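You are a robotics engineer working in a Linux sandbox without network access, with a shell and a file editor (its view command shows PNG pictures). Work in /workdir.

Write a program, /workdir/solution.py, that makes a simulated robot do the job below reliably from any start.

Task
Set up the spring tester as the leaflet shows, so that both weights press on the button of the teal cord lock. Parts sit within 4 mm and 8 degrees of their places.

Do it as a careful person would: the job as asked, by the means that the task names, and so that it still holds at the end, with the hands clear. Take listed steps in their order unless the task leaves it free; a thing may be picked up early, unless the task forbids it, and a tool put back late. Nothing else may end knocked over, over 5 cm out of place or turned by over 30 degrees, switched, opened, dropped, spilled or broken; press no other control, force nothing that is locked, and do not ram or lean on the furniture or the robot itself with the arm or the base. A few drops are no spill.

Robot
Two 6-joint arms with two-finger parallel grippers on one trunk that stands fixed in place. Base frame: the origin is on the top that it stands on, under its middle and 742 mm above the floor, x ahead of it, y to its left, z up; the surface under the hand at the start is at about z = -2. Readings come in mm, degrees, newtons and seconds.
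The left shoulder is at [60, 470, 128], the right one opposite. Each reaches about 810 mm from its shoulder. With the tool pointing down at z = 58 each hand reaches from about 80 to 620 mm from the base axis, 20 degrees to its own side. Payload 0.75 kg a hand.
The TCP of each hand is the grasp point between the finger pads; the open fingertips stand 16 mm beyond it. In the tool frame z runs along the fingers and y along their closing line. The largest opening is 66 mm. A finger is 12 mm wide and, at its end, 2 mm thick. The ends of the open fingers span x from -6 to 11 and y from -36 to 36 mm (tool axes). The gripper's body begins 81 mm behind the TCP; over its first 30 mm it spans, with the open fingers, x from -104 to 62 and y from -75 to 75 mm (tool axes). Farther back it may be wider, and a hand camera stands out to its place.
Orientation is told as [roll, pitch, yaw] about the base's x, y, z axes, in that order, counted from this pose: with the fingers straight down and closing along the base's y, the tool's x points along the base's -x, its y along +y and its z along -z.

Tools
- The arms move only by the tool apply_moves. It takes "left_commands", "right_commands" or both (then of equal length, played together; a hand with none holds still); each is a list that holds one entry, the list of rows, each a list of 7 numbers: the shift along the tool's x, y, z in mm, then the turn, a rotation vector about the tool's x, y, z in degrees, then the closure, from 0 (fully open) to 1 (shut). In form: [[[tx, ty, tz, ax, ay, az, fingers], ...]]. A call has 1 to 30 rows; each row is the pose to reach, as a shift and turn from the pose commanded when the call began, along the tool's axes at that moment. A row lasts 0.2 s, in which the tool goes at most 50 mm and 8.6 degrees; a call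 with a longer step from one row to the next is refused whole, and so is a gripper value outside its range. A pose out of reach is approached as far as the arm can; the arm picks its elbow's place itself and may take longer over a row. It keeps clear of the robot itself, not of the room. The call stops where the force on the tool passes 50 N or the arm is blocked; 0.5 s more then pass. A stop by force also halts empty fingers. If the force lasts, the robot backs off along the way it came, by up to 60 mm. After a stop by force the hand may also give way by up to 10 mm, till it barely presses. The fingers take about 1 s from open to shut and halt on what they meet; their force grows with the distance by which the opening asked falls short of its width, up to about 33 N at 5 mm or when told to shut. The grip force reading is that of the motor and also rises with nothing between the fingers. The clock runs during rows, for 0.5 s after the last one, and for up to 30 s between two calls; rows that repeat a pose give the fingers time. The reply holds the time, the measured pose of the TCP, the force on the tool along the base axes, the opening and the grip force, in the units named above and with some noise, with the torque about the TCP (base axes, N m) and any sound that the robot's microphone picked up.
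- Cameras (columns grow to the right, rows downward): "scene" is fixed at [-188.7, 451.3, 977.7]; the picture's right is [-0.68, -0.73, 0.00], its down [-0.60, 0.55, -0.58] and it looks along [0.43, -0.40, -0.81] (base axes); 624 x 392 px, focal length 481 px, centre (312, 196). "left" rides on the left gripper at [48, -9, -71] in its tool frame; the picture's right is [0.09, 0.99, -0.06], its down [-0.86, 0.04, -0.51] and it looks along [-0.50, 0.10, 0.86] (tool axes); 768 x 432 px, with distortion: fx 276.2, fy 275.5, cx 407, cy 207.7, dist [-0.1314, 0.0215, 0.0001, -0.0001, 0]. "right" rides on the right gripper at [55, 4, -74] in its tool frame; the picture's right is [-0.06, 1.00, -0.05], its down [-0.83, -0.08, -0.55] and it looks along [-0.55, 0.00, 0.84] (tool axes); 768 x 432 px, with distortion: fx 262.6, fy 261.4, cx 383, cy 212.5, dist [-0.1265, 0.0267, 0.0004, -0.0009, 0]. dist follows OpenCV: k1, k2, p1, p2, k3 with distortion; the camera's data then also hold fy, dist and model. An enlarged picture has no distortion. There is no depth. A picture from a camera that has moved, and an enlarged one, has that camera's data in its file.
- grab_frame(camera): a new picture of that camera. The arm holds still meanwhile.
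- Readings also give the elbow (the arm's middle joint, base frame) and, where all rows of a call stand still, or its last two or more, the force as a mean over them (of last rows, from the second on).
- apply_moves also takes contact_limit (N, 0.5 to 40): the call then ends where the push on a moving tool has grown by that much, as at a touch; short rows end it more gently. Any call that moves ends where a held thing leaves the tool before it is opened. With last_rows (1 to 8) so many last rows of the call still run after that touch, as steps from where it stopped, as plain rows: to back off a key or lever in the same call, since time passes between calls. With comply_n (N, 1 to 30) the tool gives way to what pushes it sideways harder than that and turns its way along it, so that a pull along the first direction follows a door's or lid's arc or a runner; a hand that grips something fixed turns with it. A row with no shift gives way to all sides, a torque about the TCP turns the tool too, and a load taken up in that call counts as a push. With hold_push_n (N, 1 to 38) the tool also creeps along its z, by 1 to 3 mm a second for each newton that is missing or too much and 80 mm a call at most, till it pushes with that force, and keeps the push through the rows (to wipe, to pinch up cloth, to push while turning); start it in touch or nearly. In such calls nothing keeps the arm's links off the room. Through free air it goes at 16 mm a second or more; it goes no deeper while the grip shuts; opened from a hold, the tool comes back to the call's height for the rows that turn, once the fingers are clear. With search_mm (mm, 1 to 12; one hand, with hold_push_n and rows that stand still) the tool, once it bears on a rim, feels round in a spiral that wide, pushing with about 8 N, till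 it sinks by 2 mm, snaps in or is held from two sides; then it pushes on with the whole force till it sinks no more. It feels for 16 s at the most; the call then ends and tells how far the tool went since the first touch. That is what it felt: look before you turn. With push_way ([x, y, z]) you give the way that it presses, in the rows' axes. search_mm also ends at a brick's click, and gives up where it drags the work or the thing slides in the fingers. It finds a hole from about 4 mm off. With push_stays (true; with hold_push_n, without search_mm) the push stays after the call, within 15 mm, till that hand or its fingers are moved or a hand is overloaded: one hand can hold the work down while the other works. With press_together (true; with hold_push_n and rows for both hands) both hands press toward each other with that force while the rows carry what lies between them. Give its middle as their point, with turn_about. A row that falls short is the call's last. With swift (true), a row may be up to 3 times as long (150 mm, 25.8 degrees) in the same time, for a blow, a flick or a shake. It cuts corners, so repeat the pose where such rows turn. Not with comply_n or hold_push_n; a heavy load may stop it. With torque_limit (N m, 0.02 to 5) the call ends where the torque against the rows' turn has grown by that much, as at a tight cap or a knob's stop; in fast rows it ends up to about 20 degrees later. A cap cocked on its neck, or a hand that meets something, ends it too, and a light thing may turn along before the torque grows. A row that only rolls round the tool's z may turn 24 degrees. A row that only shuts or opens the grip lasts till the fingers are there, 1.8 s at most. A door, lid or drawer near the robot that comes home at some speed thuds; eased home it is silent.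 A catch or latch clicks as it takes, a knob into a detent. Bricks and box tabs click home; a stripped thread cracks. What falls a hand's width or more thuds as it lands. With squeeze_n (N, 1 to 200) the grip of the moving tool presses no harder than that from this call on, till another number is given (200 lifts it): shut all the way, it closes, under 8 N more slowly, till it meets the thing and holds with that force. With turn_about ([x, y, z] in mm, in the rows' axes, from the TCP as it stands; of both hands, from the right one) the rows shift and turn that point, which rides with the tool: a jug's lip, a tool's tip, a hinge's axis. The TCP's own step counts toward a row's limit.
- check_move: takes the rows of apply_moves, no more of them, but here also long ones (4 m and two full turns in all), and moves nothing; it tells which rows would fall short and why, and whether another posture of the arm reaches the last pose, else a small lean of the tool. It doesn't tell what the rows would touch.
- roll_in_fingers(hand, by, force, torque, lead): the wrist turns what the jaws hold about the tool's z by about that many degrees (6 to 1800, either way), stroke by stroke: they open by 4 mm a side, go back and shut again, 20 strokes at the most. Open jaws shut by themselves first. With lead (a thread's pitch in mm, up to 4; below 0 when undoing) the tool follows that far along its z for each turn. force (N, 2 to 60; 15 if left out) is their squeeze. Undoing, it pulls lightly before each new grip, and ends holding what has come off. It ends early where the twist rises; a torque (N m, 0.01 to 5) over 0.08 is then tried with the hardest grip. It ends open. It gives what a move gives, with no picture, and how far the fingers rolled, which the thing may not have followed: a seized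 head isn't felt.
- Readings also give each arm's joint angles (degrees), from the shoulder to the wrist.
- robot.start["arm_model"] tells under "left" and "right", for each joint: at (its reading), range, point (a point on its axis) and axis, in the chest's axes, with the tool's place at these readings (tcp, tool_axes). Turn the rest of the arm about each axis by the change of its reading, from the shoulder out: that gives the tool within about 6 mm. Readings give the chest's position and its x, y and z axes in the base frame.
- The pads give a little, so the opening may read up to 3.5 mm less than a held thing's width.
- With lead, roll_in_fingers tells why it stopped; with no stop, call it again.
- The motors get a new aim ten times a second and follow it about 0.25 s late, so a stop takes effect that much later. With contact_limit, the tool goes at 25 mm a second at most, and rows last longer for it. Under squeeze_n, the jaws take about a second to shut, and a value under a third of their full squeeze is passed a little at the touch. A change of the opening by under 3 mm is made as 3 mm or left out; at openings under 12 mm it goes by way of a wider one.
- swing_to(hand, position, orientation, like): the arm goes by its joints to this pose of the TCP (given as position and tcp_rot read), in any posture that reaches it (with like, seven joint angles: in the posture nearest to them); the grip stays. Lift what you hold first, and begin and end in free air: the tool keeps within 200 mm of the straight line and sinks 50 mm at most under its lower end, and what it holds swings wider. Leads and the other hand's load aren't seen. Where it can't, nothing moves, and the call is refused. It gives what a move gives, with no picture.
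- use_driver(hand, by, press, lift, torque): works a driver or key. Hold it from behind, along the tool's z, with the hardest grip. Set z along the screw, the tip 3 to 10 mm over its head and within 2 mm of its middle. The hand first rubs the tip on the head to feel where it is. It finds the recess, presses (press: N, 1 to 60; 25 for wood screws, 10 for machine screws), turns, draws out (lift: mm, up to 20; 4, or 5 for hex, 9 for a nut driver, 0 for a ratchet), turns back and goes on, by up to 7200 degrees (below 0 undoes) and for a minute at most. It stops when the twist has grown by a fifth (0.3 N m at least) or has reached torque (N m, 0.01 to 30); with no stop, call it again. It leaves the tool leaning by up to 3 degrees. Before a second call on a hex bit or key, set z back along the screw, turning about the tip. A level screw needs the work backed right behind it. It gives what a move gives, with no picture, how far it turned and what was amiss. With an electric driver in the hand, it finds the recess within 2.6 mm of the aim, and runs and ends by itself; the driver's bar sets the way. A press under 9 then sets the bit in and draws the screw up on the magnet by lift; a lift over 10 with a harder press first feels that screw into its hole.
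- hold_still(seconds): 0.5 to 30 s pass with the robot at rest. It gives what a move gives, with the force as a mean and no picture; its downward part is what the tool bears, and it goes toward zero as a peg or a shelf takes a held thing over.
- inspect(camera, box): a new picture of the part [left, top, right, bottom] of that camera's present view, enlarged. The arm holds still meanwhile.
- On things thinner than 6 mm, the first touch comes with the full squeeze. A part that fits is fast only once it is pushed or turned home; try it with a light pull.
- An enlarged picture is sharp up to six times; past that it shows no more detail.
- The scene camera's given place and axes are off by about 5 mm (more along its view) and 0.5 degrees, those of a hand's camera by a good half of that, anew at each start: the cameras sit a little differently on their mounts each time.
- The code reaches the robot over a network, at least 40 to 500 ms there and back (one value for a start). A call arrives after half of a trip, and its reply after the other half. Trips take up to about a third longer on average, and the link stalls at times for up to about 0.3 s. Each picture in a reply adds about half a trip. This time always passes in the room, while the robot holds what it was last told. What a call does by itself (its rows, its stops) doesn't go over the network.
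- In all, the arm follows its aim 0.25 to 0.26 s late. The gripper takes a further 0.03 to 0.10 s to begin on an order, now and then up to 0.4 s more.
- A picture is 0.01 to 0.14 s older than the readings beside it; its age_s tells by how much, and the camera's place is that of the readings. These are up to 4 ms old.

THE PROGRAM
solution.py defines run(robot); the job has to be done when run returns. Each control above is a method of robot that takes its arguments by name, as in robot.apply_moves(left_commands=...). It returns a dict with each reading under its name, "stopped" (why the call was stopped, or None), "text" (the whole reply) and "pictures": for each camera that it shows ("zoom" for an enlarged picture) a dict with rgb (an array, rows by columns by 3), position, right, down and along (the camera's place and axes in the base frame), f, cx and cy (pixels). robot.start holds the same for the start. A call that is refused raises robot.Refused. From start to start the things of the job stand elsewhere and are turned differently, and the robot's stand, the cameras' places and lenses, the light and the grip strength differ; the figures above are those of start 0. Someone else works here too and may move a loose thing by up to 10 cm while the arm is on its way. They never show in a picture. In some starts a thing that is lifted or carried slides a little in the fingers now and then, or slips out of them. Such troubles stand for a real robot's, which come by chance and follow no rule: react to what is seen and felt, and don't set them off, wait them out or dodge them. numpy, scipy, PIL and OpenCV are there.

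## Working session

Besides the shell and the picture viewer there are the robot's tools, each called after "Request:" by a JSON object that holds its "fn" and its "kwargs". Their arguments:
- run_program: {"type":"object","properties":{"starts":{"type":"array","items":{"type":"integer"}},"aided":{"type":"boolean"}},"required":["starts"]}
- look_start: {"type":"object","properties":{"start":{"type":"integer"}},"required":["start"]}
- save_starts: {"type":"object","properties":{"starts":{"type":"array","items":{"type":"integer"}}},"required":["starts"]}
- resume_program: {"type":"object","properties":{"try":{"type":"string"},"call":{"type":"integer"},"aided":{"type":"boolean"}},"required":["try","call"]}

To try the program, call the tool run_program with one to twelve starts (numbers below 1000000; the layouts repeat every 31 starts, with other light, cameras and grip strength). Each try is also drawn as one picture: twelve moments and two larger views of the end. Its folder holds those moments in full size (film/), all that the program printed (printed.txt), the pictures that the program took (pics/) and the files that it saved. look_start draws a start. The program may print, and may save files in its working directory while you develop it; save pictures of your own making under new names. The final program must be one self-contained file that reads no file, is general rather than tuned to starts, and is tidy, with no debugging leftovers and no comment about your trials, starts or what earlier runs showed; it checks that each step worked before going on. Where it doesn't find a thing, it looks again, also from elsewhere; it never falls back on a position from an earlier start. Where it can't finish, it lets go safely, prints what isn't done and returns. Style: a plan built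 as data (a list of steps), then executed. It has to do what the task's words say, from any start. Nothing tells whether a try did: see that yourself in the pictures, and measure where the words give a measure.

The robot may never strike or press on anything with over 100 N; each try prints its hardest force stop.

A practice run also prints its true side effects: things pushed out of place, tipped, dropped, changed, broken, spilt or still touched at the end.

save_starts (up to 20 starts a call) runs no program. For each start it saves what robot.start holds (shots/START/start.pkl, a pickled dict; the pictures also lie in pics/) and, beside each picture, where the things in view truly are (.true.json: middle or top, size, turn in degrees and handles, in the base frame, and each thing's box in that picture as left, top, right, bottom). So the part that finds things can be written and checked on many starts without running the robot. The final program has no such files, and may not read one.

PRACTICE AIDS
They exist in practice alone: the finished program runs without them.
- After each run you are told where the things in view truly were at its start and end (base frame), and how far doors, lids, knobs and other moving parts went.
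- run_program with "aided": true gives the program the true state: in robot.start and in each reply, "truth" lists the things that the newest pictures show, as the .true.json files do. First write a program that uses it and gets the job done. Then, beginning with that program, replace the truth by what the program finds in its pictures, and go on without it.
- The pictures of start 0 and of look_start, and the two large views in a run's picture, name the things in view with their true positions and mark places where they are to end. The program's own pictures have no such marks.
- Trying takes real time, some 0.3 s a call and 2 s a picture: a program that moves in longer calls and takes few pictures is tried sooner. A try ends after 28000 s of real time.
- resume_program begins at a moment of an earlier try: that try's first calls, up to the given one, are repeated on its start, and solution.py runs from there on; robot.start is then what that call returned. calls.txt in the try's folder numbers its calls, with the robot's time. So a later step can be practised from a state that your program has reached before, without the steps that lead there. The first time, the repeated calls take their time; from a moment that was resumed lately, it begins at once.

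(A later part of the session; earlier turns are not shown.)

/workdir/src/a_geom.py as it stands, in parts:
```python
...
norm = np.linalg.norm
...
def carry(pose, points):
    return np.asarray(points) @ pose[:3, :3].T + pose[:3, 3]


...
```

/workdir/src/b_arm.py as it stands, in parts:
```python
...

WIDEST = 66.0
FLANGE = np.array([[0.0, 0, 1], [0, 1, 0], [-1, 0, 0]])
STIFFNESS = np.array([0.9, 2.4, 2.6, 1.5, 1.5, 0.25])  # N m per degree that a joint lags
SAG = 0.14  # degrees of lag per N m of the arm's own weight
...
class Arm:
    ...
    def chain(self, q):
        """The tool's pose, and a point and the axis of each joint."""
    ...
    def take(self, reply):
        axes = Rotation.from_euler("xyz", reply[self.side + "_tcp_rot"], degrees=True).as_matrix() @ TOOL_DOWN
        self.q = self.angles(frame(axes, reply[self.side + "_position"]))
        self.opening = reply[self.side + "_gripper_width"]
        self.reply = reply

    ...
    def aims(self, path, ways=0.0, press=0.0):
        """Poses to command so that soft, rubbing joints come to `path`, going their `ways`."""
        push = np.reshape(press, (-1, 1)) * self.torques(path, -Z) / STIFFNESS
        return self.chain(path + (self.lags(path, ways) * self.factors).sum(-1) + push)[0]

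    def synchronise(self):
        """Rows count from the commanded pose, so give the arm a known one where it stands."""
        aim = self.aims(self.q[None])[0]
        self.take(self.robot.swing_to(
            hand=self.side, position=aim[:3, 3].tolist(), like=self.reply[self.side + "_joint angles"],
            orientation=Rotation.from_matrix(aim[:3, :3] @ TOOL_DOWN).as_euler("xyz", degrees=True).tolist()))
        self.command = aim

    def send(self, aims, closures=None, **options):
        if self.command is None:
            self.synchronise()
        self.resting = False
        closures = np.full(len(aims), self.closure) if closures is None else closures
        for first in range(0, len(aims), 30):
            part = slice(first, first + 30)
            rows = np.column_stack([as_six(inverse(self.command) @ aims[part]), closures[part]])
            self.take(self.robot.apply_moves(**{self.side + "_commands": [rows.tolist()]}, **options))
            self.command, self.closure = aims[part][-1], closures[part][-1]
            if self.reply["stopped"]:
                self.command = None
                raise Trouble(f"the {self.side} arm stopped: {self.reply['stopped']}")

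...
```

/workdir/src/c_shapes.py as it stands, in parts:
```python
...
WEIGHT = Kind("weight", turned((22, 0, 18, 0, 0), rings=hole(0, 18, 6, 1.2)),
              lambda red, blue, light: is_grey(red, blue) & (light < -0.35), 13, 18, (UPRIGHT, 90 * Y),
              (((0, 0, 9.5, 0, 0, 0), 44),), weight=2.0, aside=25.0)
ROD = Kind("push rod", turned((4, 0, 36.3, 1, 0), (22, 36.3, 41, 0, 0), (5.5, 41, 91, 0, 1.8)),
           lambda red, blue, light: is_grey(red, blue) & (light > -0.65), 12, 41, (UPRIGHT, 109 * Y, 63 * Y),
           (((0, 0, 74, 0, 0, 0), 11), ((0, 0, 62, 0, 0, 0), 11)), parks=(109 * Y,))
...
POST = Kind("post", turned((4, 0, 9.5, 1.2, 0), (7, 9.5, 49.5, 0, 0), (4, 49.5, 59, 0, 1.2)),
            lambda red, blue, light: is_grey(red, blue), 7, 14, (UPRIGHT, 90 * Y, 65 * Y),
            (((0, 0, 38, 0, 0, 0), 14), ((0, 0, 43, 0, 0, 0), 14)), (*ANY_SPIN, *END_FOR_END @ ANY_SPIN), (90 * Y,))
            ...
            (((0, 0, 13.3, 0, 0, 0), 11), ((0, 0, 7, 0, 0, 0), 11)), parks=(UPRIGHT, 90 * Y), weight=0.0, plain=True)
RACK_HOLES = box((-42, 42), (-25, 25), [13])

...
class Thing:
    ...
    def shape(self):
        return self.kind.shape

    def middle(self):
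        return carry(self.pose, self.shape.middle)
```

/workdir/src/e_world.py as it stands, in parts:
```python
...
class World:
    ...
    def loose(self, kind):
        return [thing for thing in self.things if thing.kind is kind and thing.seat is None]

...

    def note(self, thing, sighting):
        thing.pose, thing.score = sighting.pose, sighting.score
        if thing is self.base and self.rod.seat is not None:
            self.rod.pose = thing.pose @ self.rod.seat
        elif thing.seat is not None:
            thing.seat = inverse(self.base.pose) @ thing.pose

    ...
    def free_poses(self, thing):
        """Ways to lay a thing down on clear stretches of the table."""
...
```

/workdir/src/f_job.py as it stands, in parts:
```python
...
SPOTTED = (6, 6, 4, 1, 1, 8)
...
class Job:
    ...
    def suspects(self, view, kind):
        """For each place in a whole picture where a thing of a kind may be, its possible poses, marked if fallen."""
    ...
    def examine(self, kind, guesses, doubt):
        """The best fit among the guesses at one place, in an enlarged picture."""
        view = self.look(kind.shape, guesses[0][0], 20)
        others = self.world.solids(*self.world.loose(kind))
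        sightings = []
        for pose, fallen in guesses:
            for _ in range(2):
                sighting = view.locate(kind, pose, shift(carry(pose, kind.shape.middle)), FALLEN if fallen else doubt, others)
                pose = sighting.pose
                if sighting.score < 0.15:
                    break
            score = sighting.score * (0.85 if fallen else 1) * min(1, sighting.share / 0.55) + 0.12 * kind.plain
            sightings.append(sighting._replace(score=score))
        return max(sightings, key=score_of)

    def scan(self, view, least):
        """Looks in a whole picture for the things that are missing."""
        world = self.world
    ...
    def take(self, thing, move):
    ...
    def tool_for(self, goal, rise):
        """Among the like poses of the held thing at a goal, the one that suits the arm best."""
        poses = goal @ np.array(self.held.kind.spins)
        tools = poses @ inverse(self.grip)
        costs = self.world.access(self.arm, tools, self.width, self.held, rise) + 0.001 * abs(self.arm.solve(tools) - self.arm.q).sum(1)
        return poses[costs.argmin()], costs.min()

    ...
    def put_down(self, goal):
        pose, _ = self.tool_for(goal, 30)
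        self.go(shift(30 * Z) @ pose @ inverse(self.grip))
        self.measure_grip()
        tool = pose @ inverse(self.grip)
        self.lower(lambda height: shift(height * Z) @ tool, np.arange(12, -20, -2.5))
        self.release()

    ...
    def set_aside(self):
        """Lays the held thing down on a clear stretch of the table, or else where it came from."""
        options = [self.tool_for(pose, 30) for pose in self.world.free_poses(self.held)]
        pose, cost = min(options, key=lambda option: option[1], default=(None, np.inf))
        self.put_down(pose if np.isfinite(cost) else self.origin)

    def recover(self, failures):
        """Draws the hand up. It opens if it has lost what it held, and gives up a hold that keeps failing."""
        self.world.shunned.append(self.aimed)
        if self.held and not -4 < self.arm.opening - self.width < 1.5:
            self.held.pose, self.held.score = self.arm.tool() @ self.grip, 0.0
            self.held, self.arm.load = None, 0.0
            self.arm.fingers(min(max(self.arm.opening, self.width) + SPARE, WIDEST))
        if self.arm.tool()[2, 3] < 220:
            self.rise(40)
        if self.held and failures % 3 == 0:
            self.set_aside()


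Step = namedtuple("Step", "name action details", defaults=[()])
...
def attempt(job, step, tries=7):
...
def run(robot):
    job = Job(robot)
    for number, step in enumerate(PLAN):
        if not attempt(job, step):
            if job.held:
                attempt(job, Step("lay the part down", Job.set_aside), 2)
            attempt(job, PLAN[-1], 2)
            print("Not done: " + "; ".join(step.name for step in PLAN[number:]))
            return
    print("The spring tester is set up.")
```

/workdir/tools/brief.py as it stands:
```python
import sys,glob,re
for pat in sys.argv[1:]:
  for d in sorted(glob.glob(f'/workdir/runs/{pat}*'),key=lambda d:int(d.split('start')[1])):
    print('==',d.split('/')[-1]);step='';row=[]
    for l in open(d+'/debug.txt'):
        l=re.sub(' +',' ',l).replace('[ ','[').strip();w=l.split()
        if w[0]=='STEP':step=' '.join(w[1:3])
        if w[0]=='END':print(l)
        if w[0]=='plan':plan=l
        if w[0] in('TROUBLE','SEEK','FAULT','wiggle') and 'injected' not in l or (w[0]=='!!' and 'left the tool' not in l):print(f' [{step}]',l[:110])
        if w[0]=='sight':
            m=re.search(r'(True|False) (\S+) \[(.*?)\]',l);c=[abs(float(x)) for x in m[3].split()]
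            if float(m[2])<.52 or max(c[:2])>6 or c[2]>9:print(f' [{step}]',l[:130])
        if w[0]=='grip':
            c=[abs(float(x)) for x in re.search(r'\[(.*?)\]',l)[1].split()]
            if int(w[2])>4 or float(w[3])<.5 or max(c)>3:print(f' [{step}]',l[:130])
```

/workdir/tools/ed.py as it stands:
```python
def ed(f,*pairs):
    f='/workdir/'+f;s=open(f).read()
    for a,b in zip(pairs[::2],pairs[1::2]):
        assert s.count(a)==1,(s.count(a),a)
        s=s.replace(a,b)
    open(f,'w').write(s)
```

View /workdir/v/a.png

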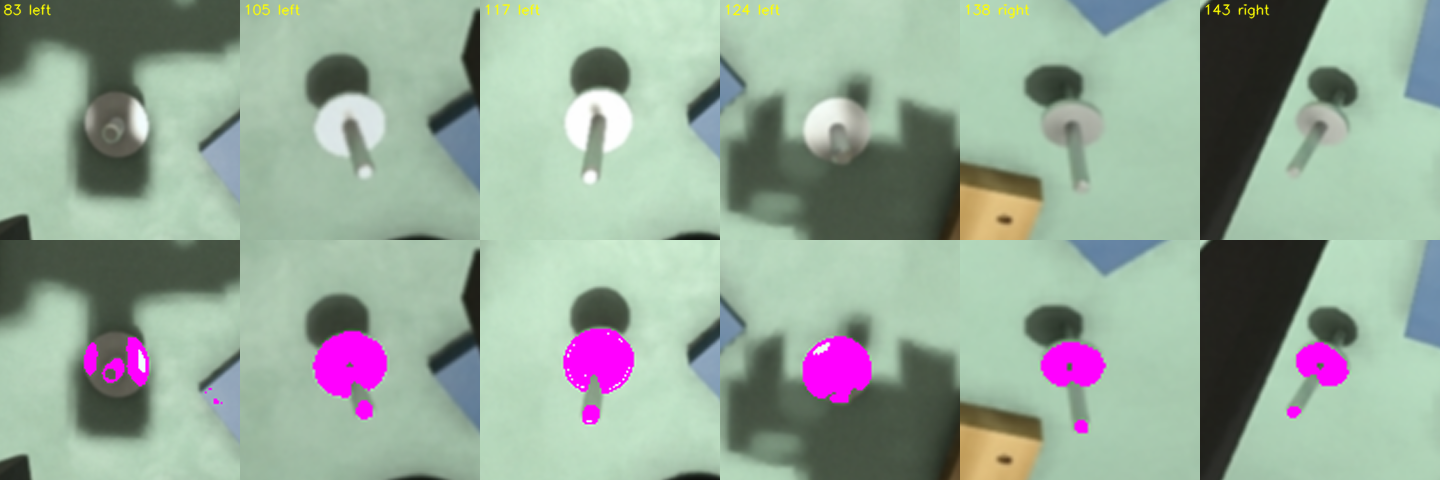

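```bash
cd /workdir && cat > /tmp/e.py <<'EOF'
exec(open('/workdir/tools/ed.py').read())
ed('src/b_arm.py','''        """Rows count from the commanded pose, so give the arm a known one where it stands."""
        aim = self.aims(self.q[None])[0]
        self.take(self.robot.swing_to(
            hand=self.side, position=aim[:3, 3].tolist(), like=self.reply[self.side + "_joint angles"],
''','''        """Rows count from the commanded pose, so give the arm a known one where it stands, with its elbow bent."""
        aim = self.aims(self.q + max(12 - self.q[2], 0) * np.array([[0, -0.5, 1, 0, -0.5, 0]]))[0]
        like = [*self.readings[:3], max(self.readings[3], STRAIGHT + 15), *self.readings[4:]]
        self.take(self.robot.swing_to(
            hand=self.side, position=aim[:3, 3].tolist(), like=like,
''',
'''        if self.command is None:
            self.synchronise()''','''        if self.command is None or self.readings[3] < STRAIGHT + 3 or norm((self.command - self.chain(self.q)[0])[:3, 3]) > 30:
            self.synchronise()''',
'''        self.opening = reply[self.side + "_gripper_width"]
''','''        self.opening, self.readings = reply[self.side + "_gripper_width"], reply[self.side + "_joint angles"]
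''',
'''WIDEST = 66.0
''','''WIDEST = 66.0
STRAIGHT = 11.3  # what the elbow reads when the arm is stretched
''')
ed('src/c_shapes.py','''RACK_HOLES =''','''STEEL = (WEIGHT, ROD, POST)
RACK_HOLES =''')
ed('src/e_world.py','''    def note(self, thing, sighting):''','''    def rivals(self, kind, pose):
        """The things, known to lie at a pose, that could be mistaken for one of a kind."""
        return [thing for thing in self.things if thing.score and kind in STEEL and thing.kind in STEEL and thing.seat is None
                and norm((thing.middle() - carry(pose, kind.shape.middle))[:2]) < 1.3 * thing.kind.size + 3]

    def note(self, thing, sighting):''')
ed('src/f_job.py','''        for pose, fallen in guesses:
            for _ in range(2):''','''        for guess, fallen in guesses:
            pose = guess
            for _ in range(2):''',
'''            sightings.append(sighting._replace(score=score))
''','''            afloat = carry(pose, kind.shape.corners)[:, 2].min() - carry(guess, kind.shape.corners)[:, 2].min()
            sightings.append(sighting._replace(score=score - (afloat / (9 * doubt[2])) ** 2))
''',
'''            sightings = []
            for guesses in self.suspects(view, kind):
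                place = carry(guesses[0][0], kind.shape.middle)
                if not any(thing.score and not thing.shape.lines and thing.seat is None
                           and norm((thing.middle() - place)[:2]) < 1.3 * thing.kind.size + 3 for thing in world.things):
                    sightings.append(self.examine(kind, guesses, SPOTTED))
            for sighting in sorted(sightings, key=score_of, reverse=True):
                alike = [thing for thing in world.things if thing.kind is kind]
                missing = [thing for thing in alike if not thing.score]
                if missing and sighting.score > least and not any(
                        thing.score and norm(thing.middle() - carry(sighting.pose, kind.shape.middle)) < 12 for thing in alike):
                    world.note(missing[0], sighting)
''','''            sightings = [self.examine(kind, guesses, SPOTTED) for guesses in self.suspects(view, kind)
                         if all(rival.score < 0.7 for rival in world.rivals(kind, guesses[0][0]))]
            for sighting in sorted(sightings, key=score_of, reverse=True):
                missing = [thing for thing in world.loose(kind) if not thing.score]
                rivals = world.rivals(kind, sighting.pose)
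                if missing and sighting.score > max([least, *map(score_of, rivals)]):
                    world.note(missing[0], sighting)
                    for rival in rivals:
                        rival.score = 0.0
''',
'''        """Lays the held thing down on a clear stretch of the table, or else where it came from."""
        options = [self.tool_for(pose, 30) for pose in self.world.free_poses(self.held)]
        pose, cost = min(options, key=lambda option: option[1], default=(None, np.inf))
        self.put_down(pose if np.isfinite(cost) else self.origin)
''','''        """Lays what the hand holds down on a clear stretch of the table, or else where it came from."""
        if self.held:
            options = [self.tool_for(pose, 30) for pose in self.world.free_poses(self.held)]
            pose, cost = min(options, key=lambda option: option[1], default=(None, np.inf))
            self.put_down(pose if np.isfinite(cost) else self.origin)
''',
'''        if self.held and failures % 3 == 0:''','''        if failures % 3 == 0:''',
'''            if job.held:
                attempt(job, Step("lay the part down", Job.set_aside), 2)
''','''            attempt(job, Step("lay the part down", Job.set_aside), 2)
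''')
EOF
python3 /tmp/e.py && ./build.sh debug; python3 tools/brief.py 017_start{10,31,34,35,36,37,38,39,40,42} | uniq | cut -c1-130 | head -60
```

```text
1487 solution.py
== 017_start10
 [cord lock] grip 252 4 0.59 [0.7 1.2 -0.8 -0.14 4.36 0.16] 9.9 at [419.9 42.1 27.4] z[-0.69 -0.73 -0.02] err [7.9 10.1 -0.6]
 [cord lock] grip 256 4 0.48 [0.42 0.07 -1.22 -0.03 -3.52 0.06] 9.9 at [97.4 114.7 33.2] z[0.05 -0.01 1. ] err [4.4 -2.3 0.2]
 [first weight] sight 459 weight True 0.5 [10.38 -3.04 2.91 0.16 0.45 0.3 ] at [60.4 -112.3 5. ] z[-0. 0.01 1. ] err [13.4 -4.3 -1
 [first weight] sight 462 weight True 0.47 [-0.47 2.29 3.51 1.02 -0.21 0.04] at [60.2 -112.2 5.2] z[-0.01 -0.01 1. ] err [13.2 -4.
 [first weight] grip 475 67 0.46 [-0.52 0.2 -1.48 0.04 0.6 -0. ] 43.4 at [59.7 -112.9 39.6] z[-0. -0.02 1. ] err [13.7 -3.9 0.6]
 [second weight] grip 556 4 0.48 [0.14 0.62 -0.82 -0.19 0.49 0.05] 42.1 at [227.3 5. 38.8] z[0.01 -0.02 1. ] err [9.3 2. -0.2]
END call 586 t 938.5 cpu 161
== 017_start31
END call 506 t 840.9 cpu 118
== 017_start34
END call 518 t 886.0 cpu 133
== 017_start35
 [cord lock] grip 210 4 0.57 [-0.37 -0.01 1.31 -0.06 3.87 0.09] 10.1 at [417.8 -32.1 24.8] z[0.07 -0. 1. ] err [-0.2 -1.1 -2.2]
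 [first post] sight 261 rack True 0.38 [-2.56 -1.34 -1.81 0.67 1.63 0.32] at [323.2 124.2 -1.1] z[-0.01 -0. 1. ] err [3.2 -18.8 -3
 [second post] sight 299 rack True 0.37 [-0.97 0.61 1.96 0.17 0.37 0.04] at [322.5 123.1 -2.7] z[0. -0. 1.] err [2.5 -18.9 -4.7]
 [bridge onto] sight 339 bridge False 0.03 [-3.44 -3.35 -3.97 -0.09 0.04 -1.39] at [350.8 -240.5 -10.7] z[-0.02 -0.01 1. ] err [54
 [bridge onto] SEEK bridge
END call 524 t 1118.1 cpu 118
== 017_start36
 [nest into] sight 146 nest True 0.73 [1.65 4.24 -9.04 0.56 -0.14 -0.04] at [92.3 -4.4 -1.9] z[0. 0.01 1. ] err [0.3 -2.4 -1.9]
 [cord lock] sight 182 cord lock True 0.49 [-1.2 1.49 1.85 0. 0. -0.06] at [276.3 -59.2 -4.4] z[0.69 -0.73 -0.01] err [-1.7 -4.2 -
 [cord lock] grip 193 67 0.38 [0.51 0.27 -0.75 0.1 -3.75 -0.24] 10.0 at [276.6 -59.6 22.5] z[0.69 -0.72 0.06] err [-1.4 -3.6 -1.5]
 [cord lock] grip 197 4 0.6 [0.16 0.02 0.12 0.01 3.62 -0.01] 10.0 at [150. -48.4 28.9] z[-0.06 0.02 1. ] err [-1. -1.4 -0.1]
 [first post] wiggle 277 [-0.29 0.62 -2.99] [-1.0, 2.3, -4.4]
END call 492 t 872.2 cpu 118
== 017_start37
 [cord lock] grip 201 4 0.64 [-0.14 -0.01 0.25 0.05 -3.21 -0.08] 10.1 at [221.2 -120.9 35.4] z[0.05 0. 1. ] err [7.2 -0.9 -0.6]
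 [push rod] grip 387 4 0.71 [-0.05 3.07 0.06 -0.82 0.17 0.14] 9.7 at [78.5 112.4 80.9] z[0.01 0.02 1. ] err [8.5 -1.6 -0.1]
END call 510 t 846.4 cpu 112
== 017_start38
 [cord lock] sight 194 cord lock True 0.51 [-0.51 1.6 -1.04 -0.03 -0.04 0. ] at [257.7 -178.2 0.9] z[0.85 -0.53 -0.02] err [3.7 -1
 [cord lock] grip 209 67 0.47 [-0.57 -0.68 2.2 -0.07 4.87 0.12] 9.8 at [256.2 -178.7 26. ] z[0.84 -0.53 -0.11] err [3.2 -0.7 -2. ]
 [first post] grip 288 4 0.49 [0.31 -0.01 -0.48 0. -0.19 -0. ] 12.9 at [199.2 -151. 49.8] z[0. -0.02 1. ] err [5.2 -1. 1.8]
 [first post] wiggle 300 [-0.43 -0. 1.78] [-2.1, 13.9, -2.3]
 [first post] wiggle 302 [-0.21 -0.19 1.31] [0.8, -6.1, 0.7]
END call 529 t 1113.5 cpu 118
== 017_start39
 [nest into] TROUBLE 192 the left arm stopped: stopped in row 8 (left hand): the held thing left the tool; the commanded po
 [nest into] SEEK nest
 [nest into] grip 225 4 0.8 [1.77 -0.17 2.5 0.56 3.23 -0.78] 22.8 at [152.5 -117.9 35.9] z[1. 0.01 0.05] err [1.5 5.1 -0.1]
 [cord lock] sight 340 cord lock True 0.48 [0.28 -0.11 4. 0. 0.15 -0.33] at [75.3 112. 0.3] z[1. -0.01 -0. ] err [-0.7 7. -0.7]
 [cord lock] grip 352 67 0.42 [0.39 0.52 -0.61 -0.08 -2.94 0.11] 9.9 at [75.5 113.1 26.8] z[1. -0. 0.05] err [-0.5 7.1 -0.2]
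END call 669 t 1147.0 cpu 192
== 017_start40
 [second weight] TROUBLE 485 the fingers do not hold the weight
 [second weight] SEEK weight
END call 546 t 1054.7 cpu 122
== 017_start42
 [first weight] sight 422 weight True 0.46 [-0.38 0.4 1.9 -0.72 0.47 0.22] at [168.6 -219.7 6.3] z[0. -0.01 1. ] err [0.6 -0.7 -1.
 [first weight] grip 431 4 0.48 [-0.61 0.01 -1.05 0.4 2.17 -0.06] 42.8 at [169.1 -220.3 37.9] z[0.01 0.02 1. ] err [1.1 -1.3 -0.1]
 [second weight] TROUBLE 477 the right arm stopped: stopped in row 8 (right hand): the held thing left the tool; the commanded 
 [second weight] SEEK weight
 [second weight] sight 493 weight True 0.49 [0.18 0.01 0.88 0.09 0.34 0. ] at [59.7 -256.4 6.6] z[-0.01 0. 1. ] err [0.7 -2.4 -1.4
 [second weight] grip 506 67 0.42 [0.09 0.58 -0.58 -0.42 1.46 -0.06] 43.2 at [58.2 -254.7 38. ] z[0.02 0.01 1. ] err [1.2 -1.7 -1.
 [second weight] grip 510 67 0.43 [0.16 0.02 0.1 0.38 -1.63 -0.05] 43.2 at [284.3 -73.7 158.1] z[-0.06 0. 1. ] err [-0.7 0.3 -0.9]
END call 541 t 990.3 cpu 123
```

Request:
{"fn": "run_program", "kwargs": {"starts": [32,33,41,43,44,45,46,47,48,49,50,11], "aided": true}}

```text
start 32: the program ran to its end; ended at 1052 s after 579 calls; force stops 0; side effects: none; picture: runs/018_start32/film.png
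truly, at the start (base frame, mm): tester base middle [232.0, 82.0, 4.0], turned -88.0 degrees; brass nest middle [156.0, 240.0, 3.0], turned -152.0 degrees; cord lock middle [289.0, 91.0, 1.0], turned -42.0 degrees; tester post middle [275.0, 329.0, 37.0], turned -178.0 degrees; tester post middle [324.0, 320.0, 37.0], turned 37.0 degrees; guide bridge middle [362.0, 151.0, 2.0], turned -108.0 degrees; push rod middle [429.0, 281.0, 41.0], turned 118.0 degrees; ring weight middle [357.0, -87.0, 4.0], turned 7.0 degrees; ring weight middle [446.0, 79.0, 4.0], turned -110.0 degrees; teal lock button middle [280.0, 98.0, 1.0], slid to -0.0 (shut 0.0, open 4.0); tester rack middle [291.0, 283.0, 6.0], turned -101.0 degrees; leaflet middle [607.0, 73.0, 128.0], turned -94.0 degrees; large lock barrel middle [189.0, -300.0, 21.0], turned -94.0 degrees; large lock barrel middle [171.0, -334.0, 21.0], turned -154.0 degrees; barrel rack middle [171.0, -334.0, 4.0], turned -119.0 degrees; large lock barrel middle [153.0, -367.0, 21.0], turned -109.0 degrees
truly, at the end (base frame, mm): tester base middle [232.0, 82.0, 4.0], turned -88.0 degrees; brass nest middle [232.0, 82.0, 15.0], turned -121.0 degrees; cord lock middle [232.0, 82.0, 23.0], turned 58.0 degrees; tester post middle [234.0, 40.0, 33.0], turned 150.0 degrees; tester post middle [230.0, 124.0, 33.0], turned 12.0 degrees; guide bridge middle [232.0, 82.0, 60.0], turned -88.0 degrees; push rod middle [232.0, 82.0, 82.0], turned 94.0 degrees; ring weight middle [231.0, 82.0, 104.0], turned -96.0 degrees; ring weight middle [232.0, 82.0, 86.0], turned -137.0 degrees; leaflet middle [518.0, -529.0, 128.0], turned -96.0 degrees; tester rack middle [292.0, 280.0, 6.0], turned -102.0 degrees; large lock barrel middle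 [171.0, -334.0, 21.0], turned -154.0 degrees; large lock barrel middle [153.0, -367.0, 21.0], turned -109.0 degrees; large lock barrel middle [189.0, -300.0, 21.0], turned -94.0 degrees; barrel rack middle [171.0, -334.0, 4.0], turned -119.0 degrees; button rack middle [211.0, -696.0, 4.0], turned -97.0 degrees
truly, parts that move: teal lock button slides from 0 (shut) to 4 (open) mm: -0 at the start, -0 to 1.4 on the way, 1.4 at the end
raise both hands: the right arm stopped: stopped in row 28 (right hand): the arm was blocked; the commanded pose is now the measured one
raise both hands: the right arm stopped: stopped in row 21 (right hand): the arm was blocked; the commanded pose is now the measured one
raise both hands: the right arm stopped: stopped in row 20 (right hand): the arm was blocked; the commanded pose is now the measured one
The spring tester is set up.

start 33: the program ran to its end; ended at 1015 s after 505 calls; force stops 0; side effects: none; picture: runs/018_start33/film.png
truly, at the start (base frame, mm): tester base middle [170.0, -63.0, 6.0], turned -48.0 degrees; brass nest middle [381.0, 81.0, 5.0], turned -73.0 degrees; cord lock middle [322.0, -85.0, 2.0], turned 53.0 degrees; tester post middle [231.0, 282.0, 39.0], turned 127.0 degrees; tester post middle [280.0, 272.0, 39.0], turned 54.0 degrees; guide bridge middle [377.0, -110.0, 4.0], turned 77.0 degrees; push rod middle [175.0, 75.0, 42.0], turned 157.0 degrees; ring weight middle [331.0, -36.0, 6.0], turned 6.0 degrees; ring weight middle [212.0, -189.0, 6.0], turned -50.0 degrees; teal lock button middle [315.0, -94.0, 2.0], slid to -0.0 (shut 0.0, open 4.0); tester rack middle [248.0, 236.0, 8.0], turned -101.0 degrees; large lock barrel middle [283.0, -335.0,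 22.0], turned -98.0 degrees; large lock barrel middle [263.0, -367.0, 22.0], turned -158.0 degrees; barrel rack middle [263.0, -367.0, 6.0], turned -123.0 degrees; leaflet middle [607.0, 55.0, 129.0], turned -91.0 degrees; large lock barrel middle [242.0, -399.0, 22.0], turned -113.0 degrees
truly, at the end (base frame, mm): tester base middle [170.0, -63.0, 6.0], turned -48.0 degrees; brass nest middle [169.0, -63.0, 17.0], turned -76.0 degrees; cord lock middle [169.0, -62.0, 24.0], turned -149.0 degrees; tester post middle [198.0, -94.0, 35.0], turned 150.0 degrees; tester post middle [141.0, -32.0, 35.0], turned 21.0 degrees; guide bridge middle [170.0, -63.0, 62.0], turned 132.0 degrees; push rod middle [170.0, -64.0, 83.0], turned 150.0 degrees; ring weight middle [169.0, -65.0, 88.0], turned 15.0 degrees; ring weight middle [169.0, -65.0, 106.0], turned -37.0 degrees; large lock barrel middle [242.0, -399.0, 22.0], turned -113.0 degrees; large lock barrel middle [263.0, -367.0, 22.0], turned -158.0 degrees; large lock barrel middle [283.0, -335.0, 22.0], turned -98.0 degrees; leaflet middle [520.0, -528.0, 129.0], turned -101.0 degrees; barrel rack middle [263.0, -367.0, 6.0], turned -123.0 degrees; tester rack middle [248.0, 236.0, 8.0], turned -101.0 degrees
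truly, parts that move: teal lock button slides from 0 (shut) to 4 (open) mm: -0 at the start, -0 to 1.3 on the way, 1.3 at the end
The spring tester is set up.

start 41: the program ran to its end; ended at 933 s after 574 calls; force stops 0; side effects: none; picture: runs/018_start41/film.png
truly, at the start (base frame, mm): tester base middle [310.0, 131.0, 6.0], turned -113.0 degrees; brass nest middle [129.0, 80.0, 5.0], turned -144.0 degrees; cord lock middle [411.0, 33.0, 2.0], turned 45.0 degrees; tester post middle [175.0, 297.0, 39.0], turned 25.0 degrees; tester post middle [210.0, 334.0, 39.0], turned 78.0 degrees; guide bridge middle [309.0, -41.0, 4.0], turned 76.0 degrees; push rod middle [233.0, -72.0, 42.0], turned -47.0 degrees; ring weight middle [403.0, -110.0, 6.0], turned -79.0 degrees; ring weight middle [47.0, -108.0, 6.0], turned 32.0 degrees; teal lock button middle [403.0, 25.0, 2.0], slid to -0.0 (shut 0.0, open 4.0); leaflet middle [589.0, 133.0, 129.0], turned -93.0 degrees; tester rack middle [223.0, 286.0, 8.0], turned -43.0 degrees; large lock barrel middle [175.0, -377.0, 22.0], turned -9.0 degrees; large lock barrel middle [206.0, -398.0, 22.0], turned -69.0 degrees; barrel rack middle [206.0, -398.0, 6.0], turned -34.0 degrees
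truly, at the end (base frame, mm): tester base middle [310.0, 131.0, 6.0], turned -113.0 degrees; brass nest middle [309.0, 131.0, 17.0], turned -116.0 degrees; cord lock middle [309.0, 131.0, 24.0], turned 22.0 degrees; tester post middle [293.0, 92.0, 35.0], turned 19.0 degrees; tester post middle [326.0, 170.0, 35.0], turned 144.0 degrees; guide bridge middle [309.0, 131.0, 62.0], turned 67.0 degrees; push rod middle [309.0, 132.0, 83.0], turned -30.0 degrees; ring weight middle [309.0, 133.0, 106.0], turned -41.0 degrees; ring weight middle [308.0, 133.0, 88.0], turned 74.0 degrees; large lock barrel middle [238.0, -419.0, 22.0], turned -24.0 degrees; large lock barrel middle [206.0, -398.0, 22.0], turned -69.0 degrees; large lock barrel middle [175.0, -377.0, 22.0], turned -9.0 degrees; barrel rack middle [206.0, -398.0, 6.0], turned -34.0 degrees; leaflet middle [505.0, -569.0, 129.0], turned -45.0 degrees; tester rack middle [223.0, 287.0, 8.0], turned -43.0 degrees; teal lock button middle [309.0, 131.0, 34.0], slid to 1.3 (shut 0.0, open 4.0)
truly, parts that move: teal lock button slides from 0 (shut) to 4 (open) mm: -0 at the start, -0 to 1.3 on the way, 1.3 at the end
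second post into the base: the fingers do not hold the post
The spring tester is set up.

start 43: the program ran to its end; ended at 903 s after 491 calls; force stops 0; side effects: none; picture: runs/018_start43/film.png
truly, at the start (base frame, mm): tester base middle [258.0, 35.0, 1.0], turned 80.0 degrees; brass nest middle [66.0, -221.0, 0.0], turned 26.0 degrees; cord lock middle [262.0, -120.0, -3.0], turned 176.0 degrees; tester post middle [290.0, 274.0, 34.0], turned 64.0 degrees; tester post middle [338.0, 259.0, 34.0], turned 105.0 degrees; guide bridge middle [298.0, -134.0, -1.0], turned 55.0 degrees; push rod middle [61.0, 207.0, 37.0], turned 70.0 degrees; ring weight middle [81.0, 130.0, 1.0], turned -50.0 degrees; ring weight middle [358.0, 34.0, 1.0], turned -14.0 degrees; tester rack middle [302.0, 226.0, 3.0], turned -107.0 degrees; teal lock button middle [273.0, -121.0, -3.0], slid to -0.0 (shut 0.0, open 4.0); leaflet middle [539.0, 18.0, 124.0], turned -83.0 degrees; large lock barrel middle [297.0, -348.0, 17.0], turned -49.0 degrees; large lock barrel middle [307.0, -385.0, 17.0], turned -109.0 degrees; barrel rack middle [307.0, -385.0, 1.0], turned -74.0 degrees; large lock barrel middle [317.0, -421.0, 17.0], turned -64.0 degrees
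truly, at the end (base frame, mm): tester base middle [258.0, 35.0, 1.0], turned 80.0 degrees; brass nest middle [258.0, 35.0, 12.0], turned -14.0 degrees; cord lock middle [258.0, 35.0, 19.0], turned 35.0 degrees; tester post middle [265.0, 76.0, 30.0], turned 42.0 degrees; tester post middle [250.0, -6.0, 30.0], turned 75.0 degrees; guide bridge middle [257.0, 35.0, 57.0], turned 80.0 degrees; push rod middle [257.0, 35.0, 78.0], turned 89.0 degrees; ring weight middle [256.0, 36.0, 101.0], turned -34.0 degrees; ring weight middle [256.0, 35.0, 83.0], turned -25.0 degrees; large lock barrel middle [317.0, -421.0, 17.0], turned -64.0 degrees; large lock barrel middle [307.0, -385.0, 17.0], turned -109.0 degrees; large lock barrel middle [297.0, -348.0, 17.0], turned -49.0 degrees; barrel rack middle [307.0, -385.0, 1.0], turned -74.0 degrees; leaflet middle [563.0, -546.0, 124.0], turned -122.0 degrees; tester rack middle [301.0, 226.0, 3.0], turned -107.0 degrees
truly, parts that move: teal lock button slides from 0 (shut) to 4 (open) mm: -0 at the start, -0 to 1.3 on the way, 1.3 at the end
The spring tester is set up.

start 44: the program ran to its end; ended at 966 s after 553 calls; force stops 0; side effects: none; picture: runs/018_start44/film.png
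truly, at the start (base frame, mm): tester base middle [288.0, 24.0, 5.0], turned -160.0 degrees; brass nest middle [99.0, -74.0, 4.0], turned -86.0 degrees; cord lock middle [114.0, 66.0, 1.0], turned 24.0 degrees; tester post middle [233.0, 191.0, 38.0], turned 89.0 degrees; tester post middle [280.0, 208.0, 38.0], turned 178.0 degrees; guide bridge middle [233.0, -125.0, 3.0], turned -162.0 degrees; push rod middle [221.0, 296.0, 41.0], turned -147.0 degrees; ring weight middle [77.0, -259.0, 5.0], turned 179.0 degrees; ring weight middle [336.0, -215.0, 5.0], turned 92.0 degrees; leaflet middle [502.0, 91.0, 128.0], turned -78.0 degrees; tester rack middle [272.0, 160.0, 7.0], turned -70.0 degrees; large lock barrel middle [246.0, -404.0, 21.0], turned -20.0 degrees; large lock barrel middle [273.0, -430.0, 21.0], turned -80.0 degrees; barrel rack middle [273.0, -430.0, 5.0], turned -45.0 degrees
truly, at the end (base frame, mm): tester base middle [288.0, 24.0, 5.0], turned -160.0 degrees; brass nest middle [288.0, 24.0, 16.0], turned -113.0 degrees; cord lock middle [287.0, 24.0, 23.0], turned -40.0 degrees; tester post middle [248.0, 9.0, 34.0], turned 74.0 degrees; tester post middle [327.0, 39.0, 34.0], turned 163.0 degrees; guide bridge middle [287.0, 24.0, 61.0], turned -160.0 degrees; push rod middle [288.0, 24.0, 82.0], turned -106.0 degrees; ring weight middle [288.0, 24.0, 105.0], turned 58.0 degrees; ring weight middle [288.0, 24.0, 87.0], turned 110.0 degrees; large lock barrel middle [299.0, -457.0, 21.0], turned -35.0 degrees; large lock barrel middle [273.0, -430.0, 21.0], turned -80.0 degrees; large lock barrel middle [246.0, -404.0, 21.0], turned -20.0 degrees; barrel rack middle [273.0, -430.0, 5.0], turned -45.0 degrees; leaflet middle [531.0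, -606.0, 128.0], turned -109.0 degrees; tester rack middle [271.0, 161.0, 7.0], turned -69.0 degrees
truly, parts that move: teal lock button slides from 0 (shut) to 4 (open) mm: -0 at the start, -0 to 1.2 on the way, 1.2 at the end
The spring tester is set up.

start 45: the program ran to its end; ended at 812 s after 455 calls; force stops 0; side effects: none; picture: runs/018_start45/film.png
truly, at the start (base frame, mm): tester base middle [142.0, 212.0, -1.0], turned 163.0 degrees; brass nest middle [58.0, 273.0, -2.0], turned 68.0 degrees; cord lock middle [154.0, 67.0, -5.0], turned 168.0 degrees; tester post middle [288.0, 412.0, 32.0], turned 129.0 degrees; tester post middle [338.0, 408.0, 32.0], turned 7.0 degrees; guide bridge middle [223.0, -118.0, -3.0], turned 154.0 degrees; push rod middle [281.0, 131.0, 36.0], turned 142.0 degrees; ring weight middle [312.0, 258.0, -1.0], turned 161.0 degrees; ring weight middle [281.0, 4.0, -1.0], turned 163.0 degrees; leaflet middle [538.0, 110.0, 123.0], turned -95.0 degrees; tester rack middle [309.0, 368.0, 1.0], turned -94.0 degrees; large lock barrel middle [136.0, -278.0, 16.0], turned -92.0 degrees; large lock barrel middle [119.0, -312.0, 16.0], turned -152.0 degrees; barrel rack middle [119.0, -312.0, -1.0], turned -117.0 degrees; large lock barrel middle [102.0, -346.0, 16.0], turned -107.0 degrees
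truly, at the end (base frame, mm): tester base middle [142.0, 212.0, -1.0], turned 163.0 degrees; brass nest middle [142.0, 211.0, 10.0], turned 81.0 degrees; cord lock middle [142.0, 211.0, 18.0], turned -1.0 degrees; tester post middle [102.0, 224.0, 28.0], turned 72.0 degrees; tester post middle [183.0, 199.0, 28.0], turned -36.0 degrees; guide bridge middle [143.0, 211.0, 55.0], turned -17.0 degrees; push rod middle [143.0, 212.0, 76.0], turned 52.0 degrees; ring weight middle [144.0, 211.0, 81.0], turned 129.0 degrees; ring weight middle [143.0, 212.0, 99.0], turned 177.0 degrees; leaflet middle [375.0, -516.0, 123.0], turned -73.0 degrees; tester rack middle [310.0, 368.0, 1.0], turned -95.0 degrees; large lock barrel middle [119.0, -312.0, 16.0], turned -152.0 degrees; large lock barrel middle [102.0, -346.0, 16.0], turned -107.0 degrees; large lock barrel middle [136.0, -278.0, 16.0], turned -92.0 degrees; barrel rack middle [119.0, -312.0, -1.0], turned -117.0 degrees; teal lock button middle [142.0, 211.0, 28.0], slid to 1.4 (shut 0.0, open 4.0)
truly, parts that move: teal lock button slides from 0 (shut) to 4 (open) mm: -0 at the start, -0 to 1.4 on the way, 1.4 at the end
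The spring tester is set up.

start 46: the program ran to its end; ended at 1196 s after 553 calls; force stops 0; side effects: none; picture: runs/018_start46/film.png
truly, at the start (base frame, mm): tester base middle [248.0, -41.0, 4.0], turned -13.0 degrees; brass nest middle [404.0, -42.0, 3.0], turned -7.0 degrees; cord lock middle [195.0, 252.0, 0.0], turned -51.0 degrees; tester post middle [301.0, 150.0, 37.0], turned -56.0 degrees; tester post middle [350.0, 138.0, 37.0], turned 105.0 degrees; guide bridge middle [191.0, -181.0, 2.0], turned -20.0 degrees; push rod middle [406.0, 66.0, 40.0], turned -11.0 degrees; ring weight middle [319.0, -227.0, 4.0], turned -95.0 degrees; ring weight middle [360.0, -154.0, 4.0], turned -53.0 degrees; tester rack middle [315.0, 103.0, 6.0], turned -104.0 degrees; leaflet middle [609.0, 54.0, 127.0], turned -91.0 degrees; teal lock button middle [188.0, 261.0, 0.0], slid to -0.0 (shut 0.0, open 4.0); large lock barrel middle [243.0, -395.0, 20.0], turned -94.0 degrees; barrel rack middle [224.0, -428.0, 4.0], turned -119.0 degrees; large lock barrel middle [206.0, -461.0, 20.0], turned -109.0 degrees
truly, at the end (base frame, mm): tester base middle [248.0, -41.0, 4.0], turned -13.0 degrees; brass nest middle [248.0, -41.0, 15.0], turned 10.0 degrees; cord lock middle [248.0, -41.0, 22.0], turned -8.0 degrees; tester post middle [289.0, -50.0, 33.0], turned -69.0 degrees; tester post middle [208.0, -31.0, 33.0], turned 75.0 degrees; guide bridge middle [249.0, -41.0, 60.0], turned -13.0 degrees; push rod middle [249.0, -41.0, 81.0], turned -32.0 degrees; ring weight middle [250.0, -42.0, 104.0], turned -76.0 degrees; ring weight middle [250.0, -41.0, 85.0], turned -35.0 degrees; large lock barrel middle [243.0, -395.0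, 20.0], turned -94.0 degrees; large lock barrel middle [224.0, -428.0, 20.0], turned -154.0 degrees; large lock barrel middle [206.0, -461.0, 20.0], turned -109.0 degrees; barrel rack middle [224.0, -428.0, 4.0], turned -119.0 degrees; leaflet middle [525.0, -680.0, 127.0], turned -93.0 degrees
truly, parts that move: teal lock button slides from 0 (shut) to 4 (open) mm: -0 at the start, -0 to 1.3 on the way, 1.3 at the end
The spring tester is set up.

start 47: the program ran to its end; ended at 935 s after 546 calls; force stops 0; side effects: none; picture: runs/018_start47/film.png
truly, at the start (base frame, mm): tester base middle [183.0, 64.0, 2.0], turned -108.0 degrees; brass nest middle [288.0, 95.0, 1.0], turned 124.0 degrees; cord lock middle [215.0, -42.0, -1.0], turned -118.0 degrees; tester post middle [45.0, 274.0, 35.0], turned 90.0 degrees; tester post middle [91.0, 295.0, 35.0], turned -20.0 degrees; guide bridge middle [288.0, -121.0, 0.0], turned -66.0 degrees; push rod middle [297.0, 331.0, 39.0], turned 161.0 degrees; ring weight middle [320.0, 59.0, 2.0], turned -152.0 degrees; ring weight middle [174.0, -286.0, 2.0], turned -59.0 degrees; teal lock button middle [220.0, -32.0, -1.0], slid to -0.0 (shut 0.0, open 4.0); leaflet middle [496.0, 13.0, 126.0], turned -83.0 degrees; tester rack middle [86.0, 246.0, 4.0], turned -65.0 degrees; large lock barrel middle [286.0, -406.0, 19.0], turned -35.0 degrees
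truly, at the end (base frame, mm): tester base middle [183.0, 64.0, 2.0], turned -108.0 degrees; brass nest middle [184.0, 64.0, 13.0], turned 119.0 degrees; cord lock middle [184.0, 64.0, 21.0], turned 40.0 degrees; tester post middle [196.0, 104.0, 31.0], turned 108.0 degrees; tester post middle [171.0, 25.0, 31.0], turned -49.0 degrees; guide bridge middle [184.0, 64.0, 58.0], turned -108.0 degrees; push rod middle [184.0, 65.0, 80.0], turned 112.0 degrees; ring weight middle [185.0, 65.0, 84.0], turned -153.0 degrees; ring weight middle [185.0, 65.0, 102.0], turned -163.0 degrees; large lock barrel middle [305.0, -439.0, 19.0], turned -95.0 degrees; large lock barrel middle [286.0, -406.0, 19.0], turned -35.0 degrees; large lock barrel middle [325.0, -472.0, 19.0], turned -50.0 degrees; barrel rack middle [305.0, -439.0, 2.0], turned -60.0 degrees; leaflet middle [552.0, -504.0, 126.0], turned -88.0 degrees; tester rack middle [86.0, 247.0, 4.0], turned -65.0 degrees
truly, parts that move: teal lock button slides from 0 (shut) to 4 (open) mm: -0 at the start, -0 to 1.5 on the way, 1.2 at the end
The spring tester is set up.

start 48: the program ran to its end; ended at 1061 s after 556 calls; force stops 0; side effects: none; picture: runs/018_start48/film.png
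truly, at the start (base frame, mm): tester base middle [198.0, -39.0, 3.0], turned 130.0 degrees; brass nest middle [303.0, 31.0, 2.0], turned -12.0 degrees; cord lock middle [415.0, 22.0, -1.0], turned -109.0 degrees; tester post middle [251.0, 181.0, 36.0], turned -6.0 degrees; tester post middle [300.0, 170.0, 36.0], turned -61.0 degrees; guide bridge middle [236.0, -430.0, 1.0], turned 10.0 degrees; push rod middle [229.0, 251.0, 40.0], turned -96.0 degrees; ring weight middle [298.0, -265.0, 3.0], turned -107.0 degrees; ring weight middle [251.0, -196.0, 3.0], turned 63.0 degrees; tester rack middle [267.0, 134.0, 5.0], turned -102.0 degrees; teal lock button middle [419.0, 32.0, -1.0], slid to -0.0 (shut 0.0, open 4.0); leaflet middle [558.0, -166.0, 127.0], turned -97.0 degrees
truly, at the end (base frame, mm): tester base middle [198.0, -39.0, 3.0], turned 130.0 degrees; brass nest middle [198.0, -38.0, 14.0], turned -2.0 degrees; cord lock middle [198.0, -38.0, 22.0], turned 84.0 degrees; tester post middle [171.0, -7.0, 32.0], turned -29.0 degrees; tester post middle [225.0, -71.0, 32.0], turned -81.0 degrees; guide bridge middle [198.0, -39.0, 59.0], turned 130.0 degrees; push rod middle [198.0, -38.0, 80.0], turned -120.0 degrees; ring weight middle [199.0, -38.0, 85.0], turned -66.0 degrees; ring weight middle [198.0, -38.0, 103.0], turned 72.0 degrees; large lock barrel middle [191.0, -520.0, 20.0], turned -108.0 degrees; large lock barrel middle [165.0, -548.0, 20.0], turned -168.0 degrees; barrel rack middle [165.0, -548.0, 3.0], turned -133.0 degrees; large lock barrel middle [139.0, -576.0, 20.0], turned -123.0 degrees; leaflet middle [405.0, -726.0, 127.0], turned -82.0 degrees; leaflet middle [558.0, -166.0, 127.0], turned -97.0 degrees; tester rack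 middle [266.0, 135.0, 5.0], turned -101.0 degrees
truly, parts that move: teal lock button slides from 0 (shut) to 4 (open) mm: -0 at the start, -0 to 1.3 on the way, 1.3 at the end
bridge onto the posts: the right arm stopped: stopped in row 7 (right hand): the held thing left the tool; the commanded pose is now the measured one
The spring tester is set up.

start 49: the program ran to its end; ended at 956 s after 532 calls; force stops 0; side effects: none; picture: runs/018_start49/film.png
truly, at the start (base frame, mm): tester base middle [293.0, 40.0, 8.0], turned 49.0 degrees; brass nest middle [166.0, 59.0, 7.0], turned -74.0 degrees; cord lock middle [250.0, 188.0, 4.0], turned 30.0 degrees; tester post middle [331.0, 298.0, 41.0], turned -170.0 degrees; tester post middle [380.0, 307.0, 41.0], turned 126.0 degrees; guide bridge middle [378.0, -165.0, 6.0], turned 42.0 degrees; push rod middle [346.0, 402.0, 44.0], turned -46.0 degrees; ring weight middle [238.0, -151.0, 8.0], turned -28.0 degrees; ring weight middle [173.0, -226.0, 8.0], turned 101.0 degrees; leaflet middle [478.0, -592.0, 131.0], turned -81.0 degrees; large lock barrel middle [195.0, -367.0, 24.0], turned -110.0 degrees; large lock barrel middle [214.0, -334.0, 24.0], turned -155.0 degrees; large lock barrel middle [232.0, -301.0, 24.0], turned -95.0 degrees; barrel rack middle [214.0, -334.0, 8.0], turned -120.0 degrees; tester rack middle [363.0, 261.0, 10.0], turned -80.0 degrees
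truly, at the end (base frame, mm): tester base middle [293.0, 39.0, 8.0], turned 49.0 degrees; brass nest middle [293.0, 39.0, 19.0], turned -55.0 degrees; cord lock middle [293.0, 39.0, 26.0], turned -161.0 degrees; tester post middle [320.0, 71.0, 37.0], turned 170.0 degrees; tester post middle [266.0, 8.0, 37.0], turned 90.0 degrees; guide bridge middle [294.0, 39.0, 64.0], turned 49.0 degrees; push rod middle [294.0, 39.0, 85.0], turned -93.0 degrees; ring weight middle [294.0, 39.0, 90.0], turned -24.0 degrees; ring weight middle [295.0, 38.0, 108.0], turned 106.0 degrees; large lock barrel middle [195.0, -367.0, 24.0], turned -110.0 degrees; large lock barrel middle [214.0, -334.0, 24.0], turned -155.0 degrees; leaflet middle [478.0, -592.0, 131.0], turned -81.0 degrees; large lock barrel middle [232.0, -301.0, 24.0], turned -95.0 degrees; barrel rack middle [214.0, -334.0, 8.0], turned -120.0 degrees; tester rack middle [362.0, 261.0, 10.0], turned -80.0 degrees
truly, parts that move: teal lock button slides from 0 (shut) to 4 (open) mm: -0 at the start, -0 to 1.2 on the way, 1.2 at the end
The spring tester is set up.

start 50: the program ran to its end; ended at 1000 s after 590 calls; force stops 0; side effects: none; picture: runs/018_start50/film.png
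truly, at the start (base frame, mm): tester base middle [281.0, -10.0, 0.0], turned -117.0 degrees; brass nest middle [263.0, -108.0, -1.0], turned 171.0 degrees; cord lock middle [377.0, 76.0, -3.0], turned 130.0 degrees; tester post middle [245.0, 252.0, 33.0], turned 78.0 degrees; tester post middle [284.0, 283.0, 33.0], turned 103.0 degrees; guide bridge middle [388.0, -147.0, -2.0], turned 159.0 degrees; push rod middle [165.0, -16.0, 37.0], turned -37.0 degrees; ring weight middle [310.0, -263.0, 0.0], turned 17.0 degrees; ring weight middle [401.0, -35.0, 0.0], turned -98.0 degrees; teal lock button middle [385.0, 67.0, -3.0], slid to -0.0 (shut 0.0, open 4.0); leaflet middle [586.0, -62.0, 124.0], turned -82.0 degrees; tester rack middle [291.0, 235.0, 2.0], turned -51.0 degrees; large lock barrel middle [335.0, -444.0, 17.0], turned -90.0 degrees; large lock barrel middle [319.0, -478.0, 17.0], turned -150.0 degrees
truly, at the end (base frame, mm): tester base middle [281.0, -10.0, 0.0], turned -117.0 degrees; brass nest middle [281.0, -10.0, 11.0], turned 174.0 degrees; cord lock middle [281.0, -9.0, 19.0], turned 136.0 degrees; tester post middle [262.0, -47.0, 29.0], turned 56.0 degrees; tester post middle [300.0, 28.0, 29.0], turned 83.0 degrees; guide bridge middle [280.0, -10.0, 56.0], turned -117.0 degrees; push rod middle [280.0, -10.0, 78.0], turned -54.0 degrees; ring weight middle [279.0, -11.0, 100.0], turned 35.0 degrees; ring weight middle [279.0, -10.0, 82.0], turned -116.0 degrees; large lock barrel middle [335.0, -444.0, 17.0], turned -90.0 degrees; large lock barrel middle [319.0, -478.0, 17.0], turned -150.0 degrees; large lock barrel middle [303.0, -513.0, 17.0], turned -105.0 degrees; barrel rack middle [319.0, -478.0, 0.0], turned -115.0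 degrees; tester rack middle [291.0, 235.0, 2.0], turned -50.0 degrees; leaflet middle [585.0, -589.0, 124.0], turned -65.0 degrees
truly, parts that move: teal lock button slides from 0 (shut) to 4 (open) mm: -0 at the start, -0 to 1.4 on the way, 1.3 at the end
The spring tester is set up.

start 11: the program ran to its end; ended at 836 s after 504 calls; force stops 0; side effects: none; picture: runs/018_start11/film.png
truly, at the start (base frame, mm): tester base middle [261.0, -78.0, 7.0], turned 70.0 degrees; brass nest middle [124.0, -80.0, 6.0], turned -99.0 degrees; cord lock middle [319.0, -101.0, 4.0], turned -170.0 degrees; tester post middle [321.0, 200.0, 40.0], turned -147.0 degrees; tester post middle [370.0, 192.0, 40.0], turned 98.0 degrees; guide bridge middle [279.0, -243.0, 5.0], turned -159.0 degrees; push rod middle [212.0, 175.0, 44.0], turned -166.0 degrees; ring weight middle [62.0, -263.0, 8.0], turned -146.0 degrees; ring weight middle [168.0, -219.0, 8.0], turned 101.0 degrees; tester rack middle [338.0, 155.0, 9.0], turned -100.0 degrees; teal lock button middle [330.0, -99.0, 4.0], slid to -0.0 (shut 0.0, open 4.0); leaflet middle [560.0, -102.0, 131.0], turned -98.0 degrees; large lock barrel middle [259.0, -438.0, 24.0], turned -73.0 degrees; large lock barrel middle [254.0, -476.0, 24.0], turned -133.0 degrees; barrel rack middle [254.0, -476.0, 7.0], turned -98.0 degrees; large lock barrel middle [249.0, -513.0, 24.0], turned -88.0 degrees
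truly, at the end (base frame, mm): tester base middle [261.0, -77.0, 7.0], turned 70.0 degrees; brass nest middle [261.0, -77.0, 18.0], turned -90.0 degrees; cord lock middle [261.0, -77.0, 26.0], turned 39.0 degrees; tester post middle [276.0, -38.0, 36.0], turned -170.0 degrees; tester post middle [247.0, -117.0, 36.0], turned 59.0 degrees; guide bridge middle [262.0, -78.0, 63.0], turned -109.0 degrees; push rod middle [262.0, -78.0, 85.0], turned 175.0 degrees; ring weight middle [263.0, -78.0, 108.0], turned -166.0 degrees; ring weight middle [262.0, -78.0, 89.0], turned 97.0 degrees; large lock barrel middle [259.0, -438.0, 24.0], turned -73.0 degrees; large lock barrel middle [254.0, -476.0, 24.0], turned -133.0 degrees; large lock barrel middle [249.0, -513.0, 24.0], turned -88.0 degrees; barrel rack middle [254.0, -476.0, 7.0], turned -98.0 degrees; tester rack middle [337.0, 155.0, 9.0], turned -100.0 degrees; leaflet middle [473.0, -726.0, 131.0], turned -113.0 degrees
truly, parts that move: teal lock button slides from 0 (shut) to 4 (open) mm: -0 at the start, -0 to 1.2 on the way, 1.2 at the end
The spring tester is set up.
```

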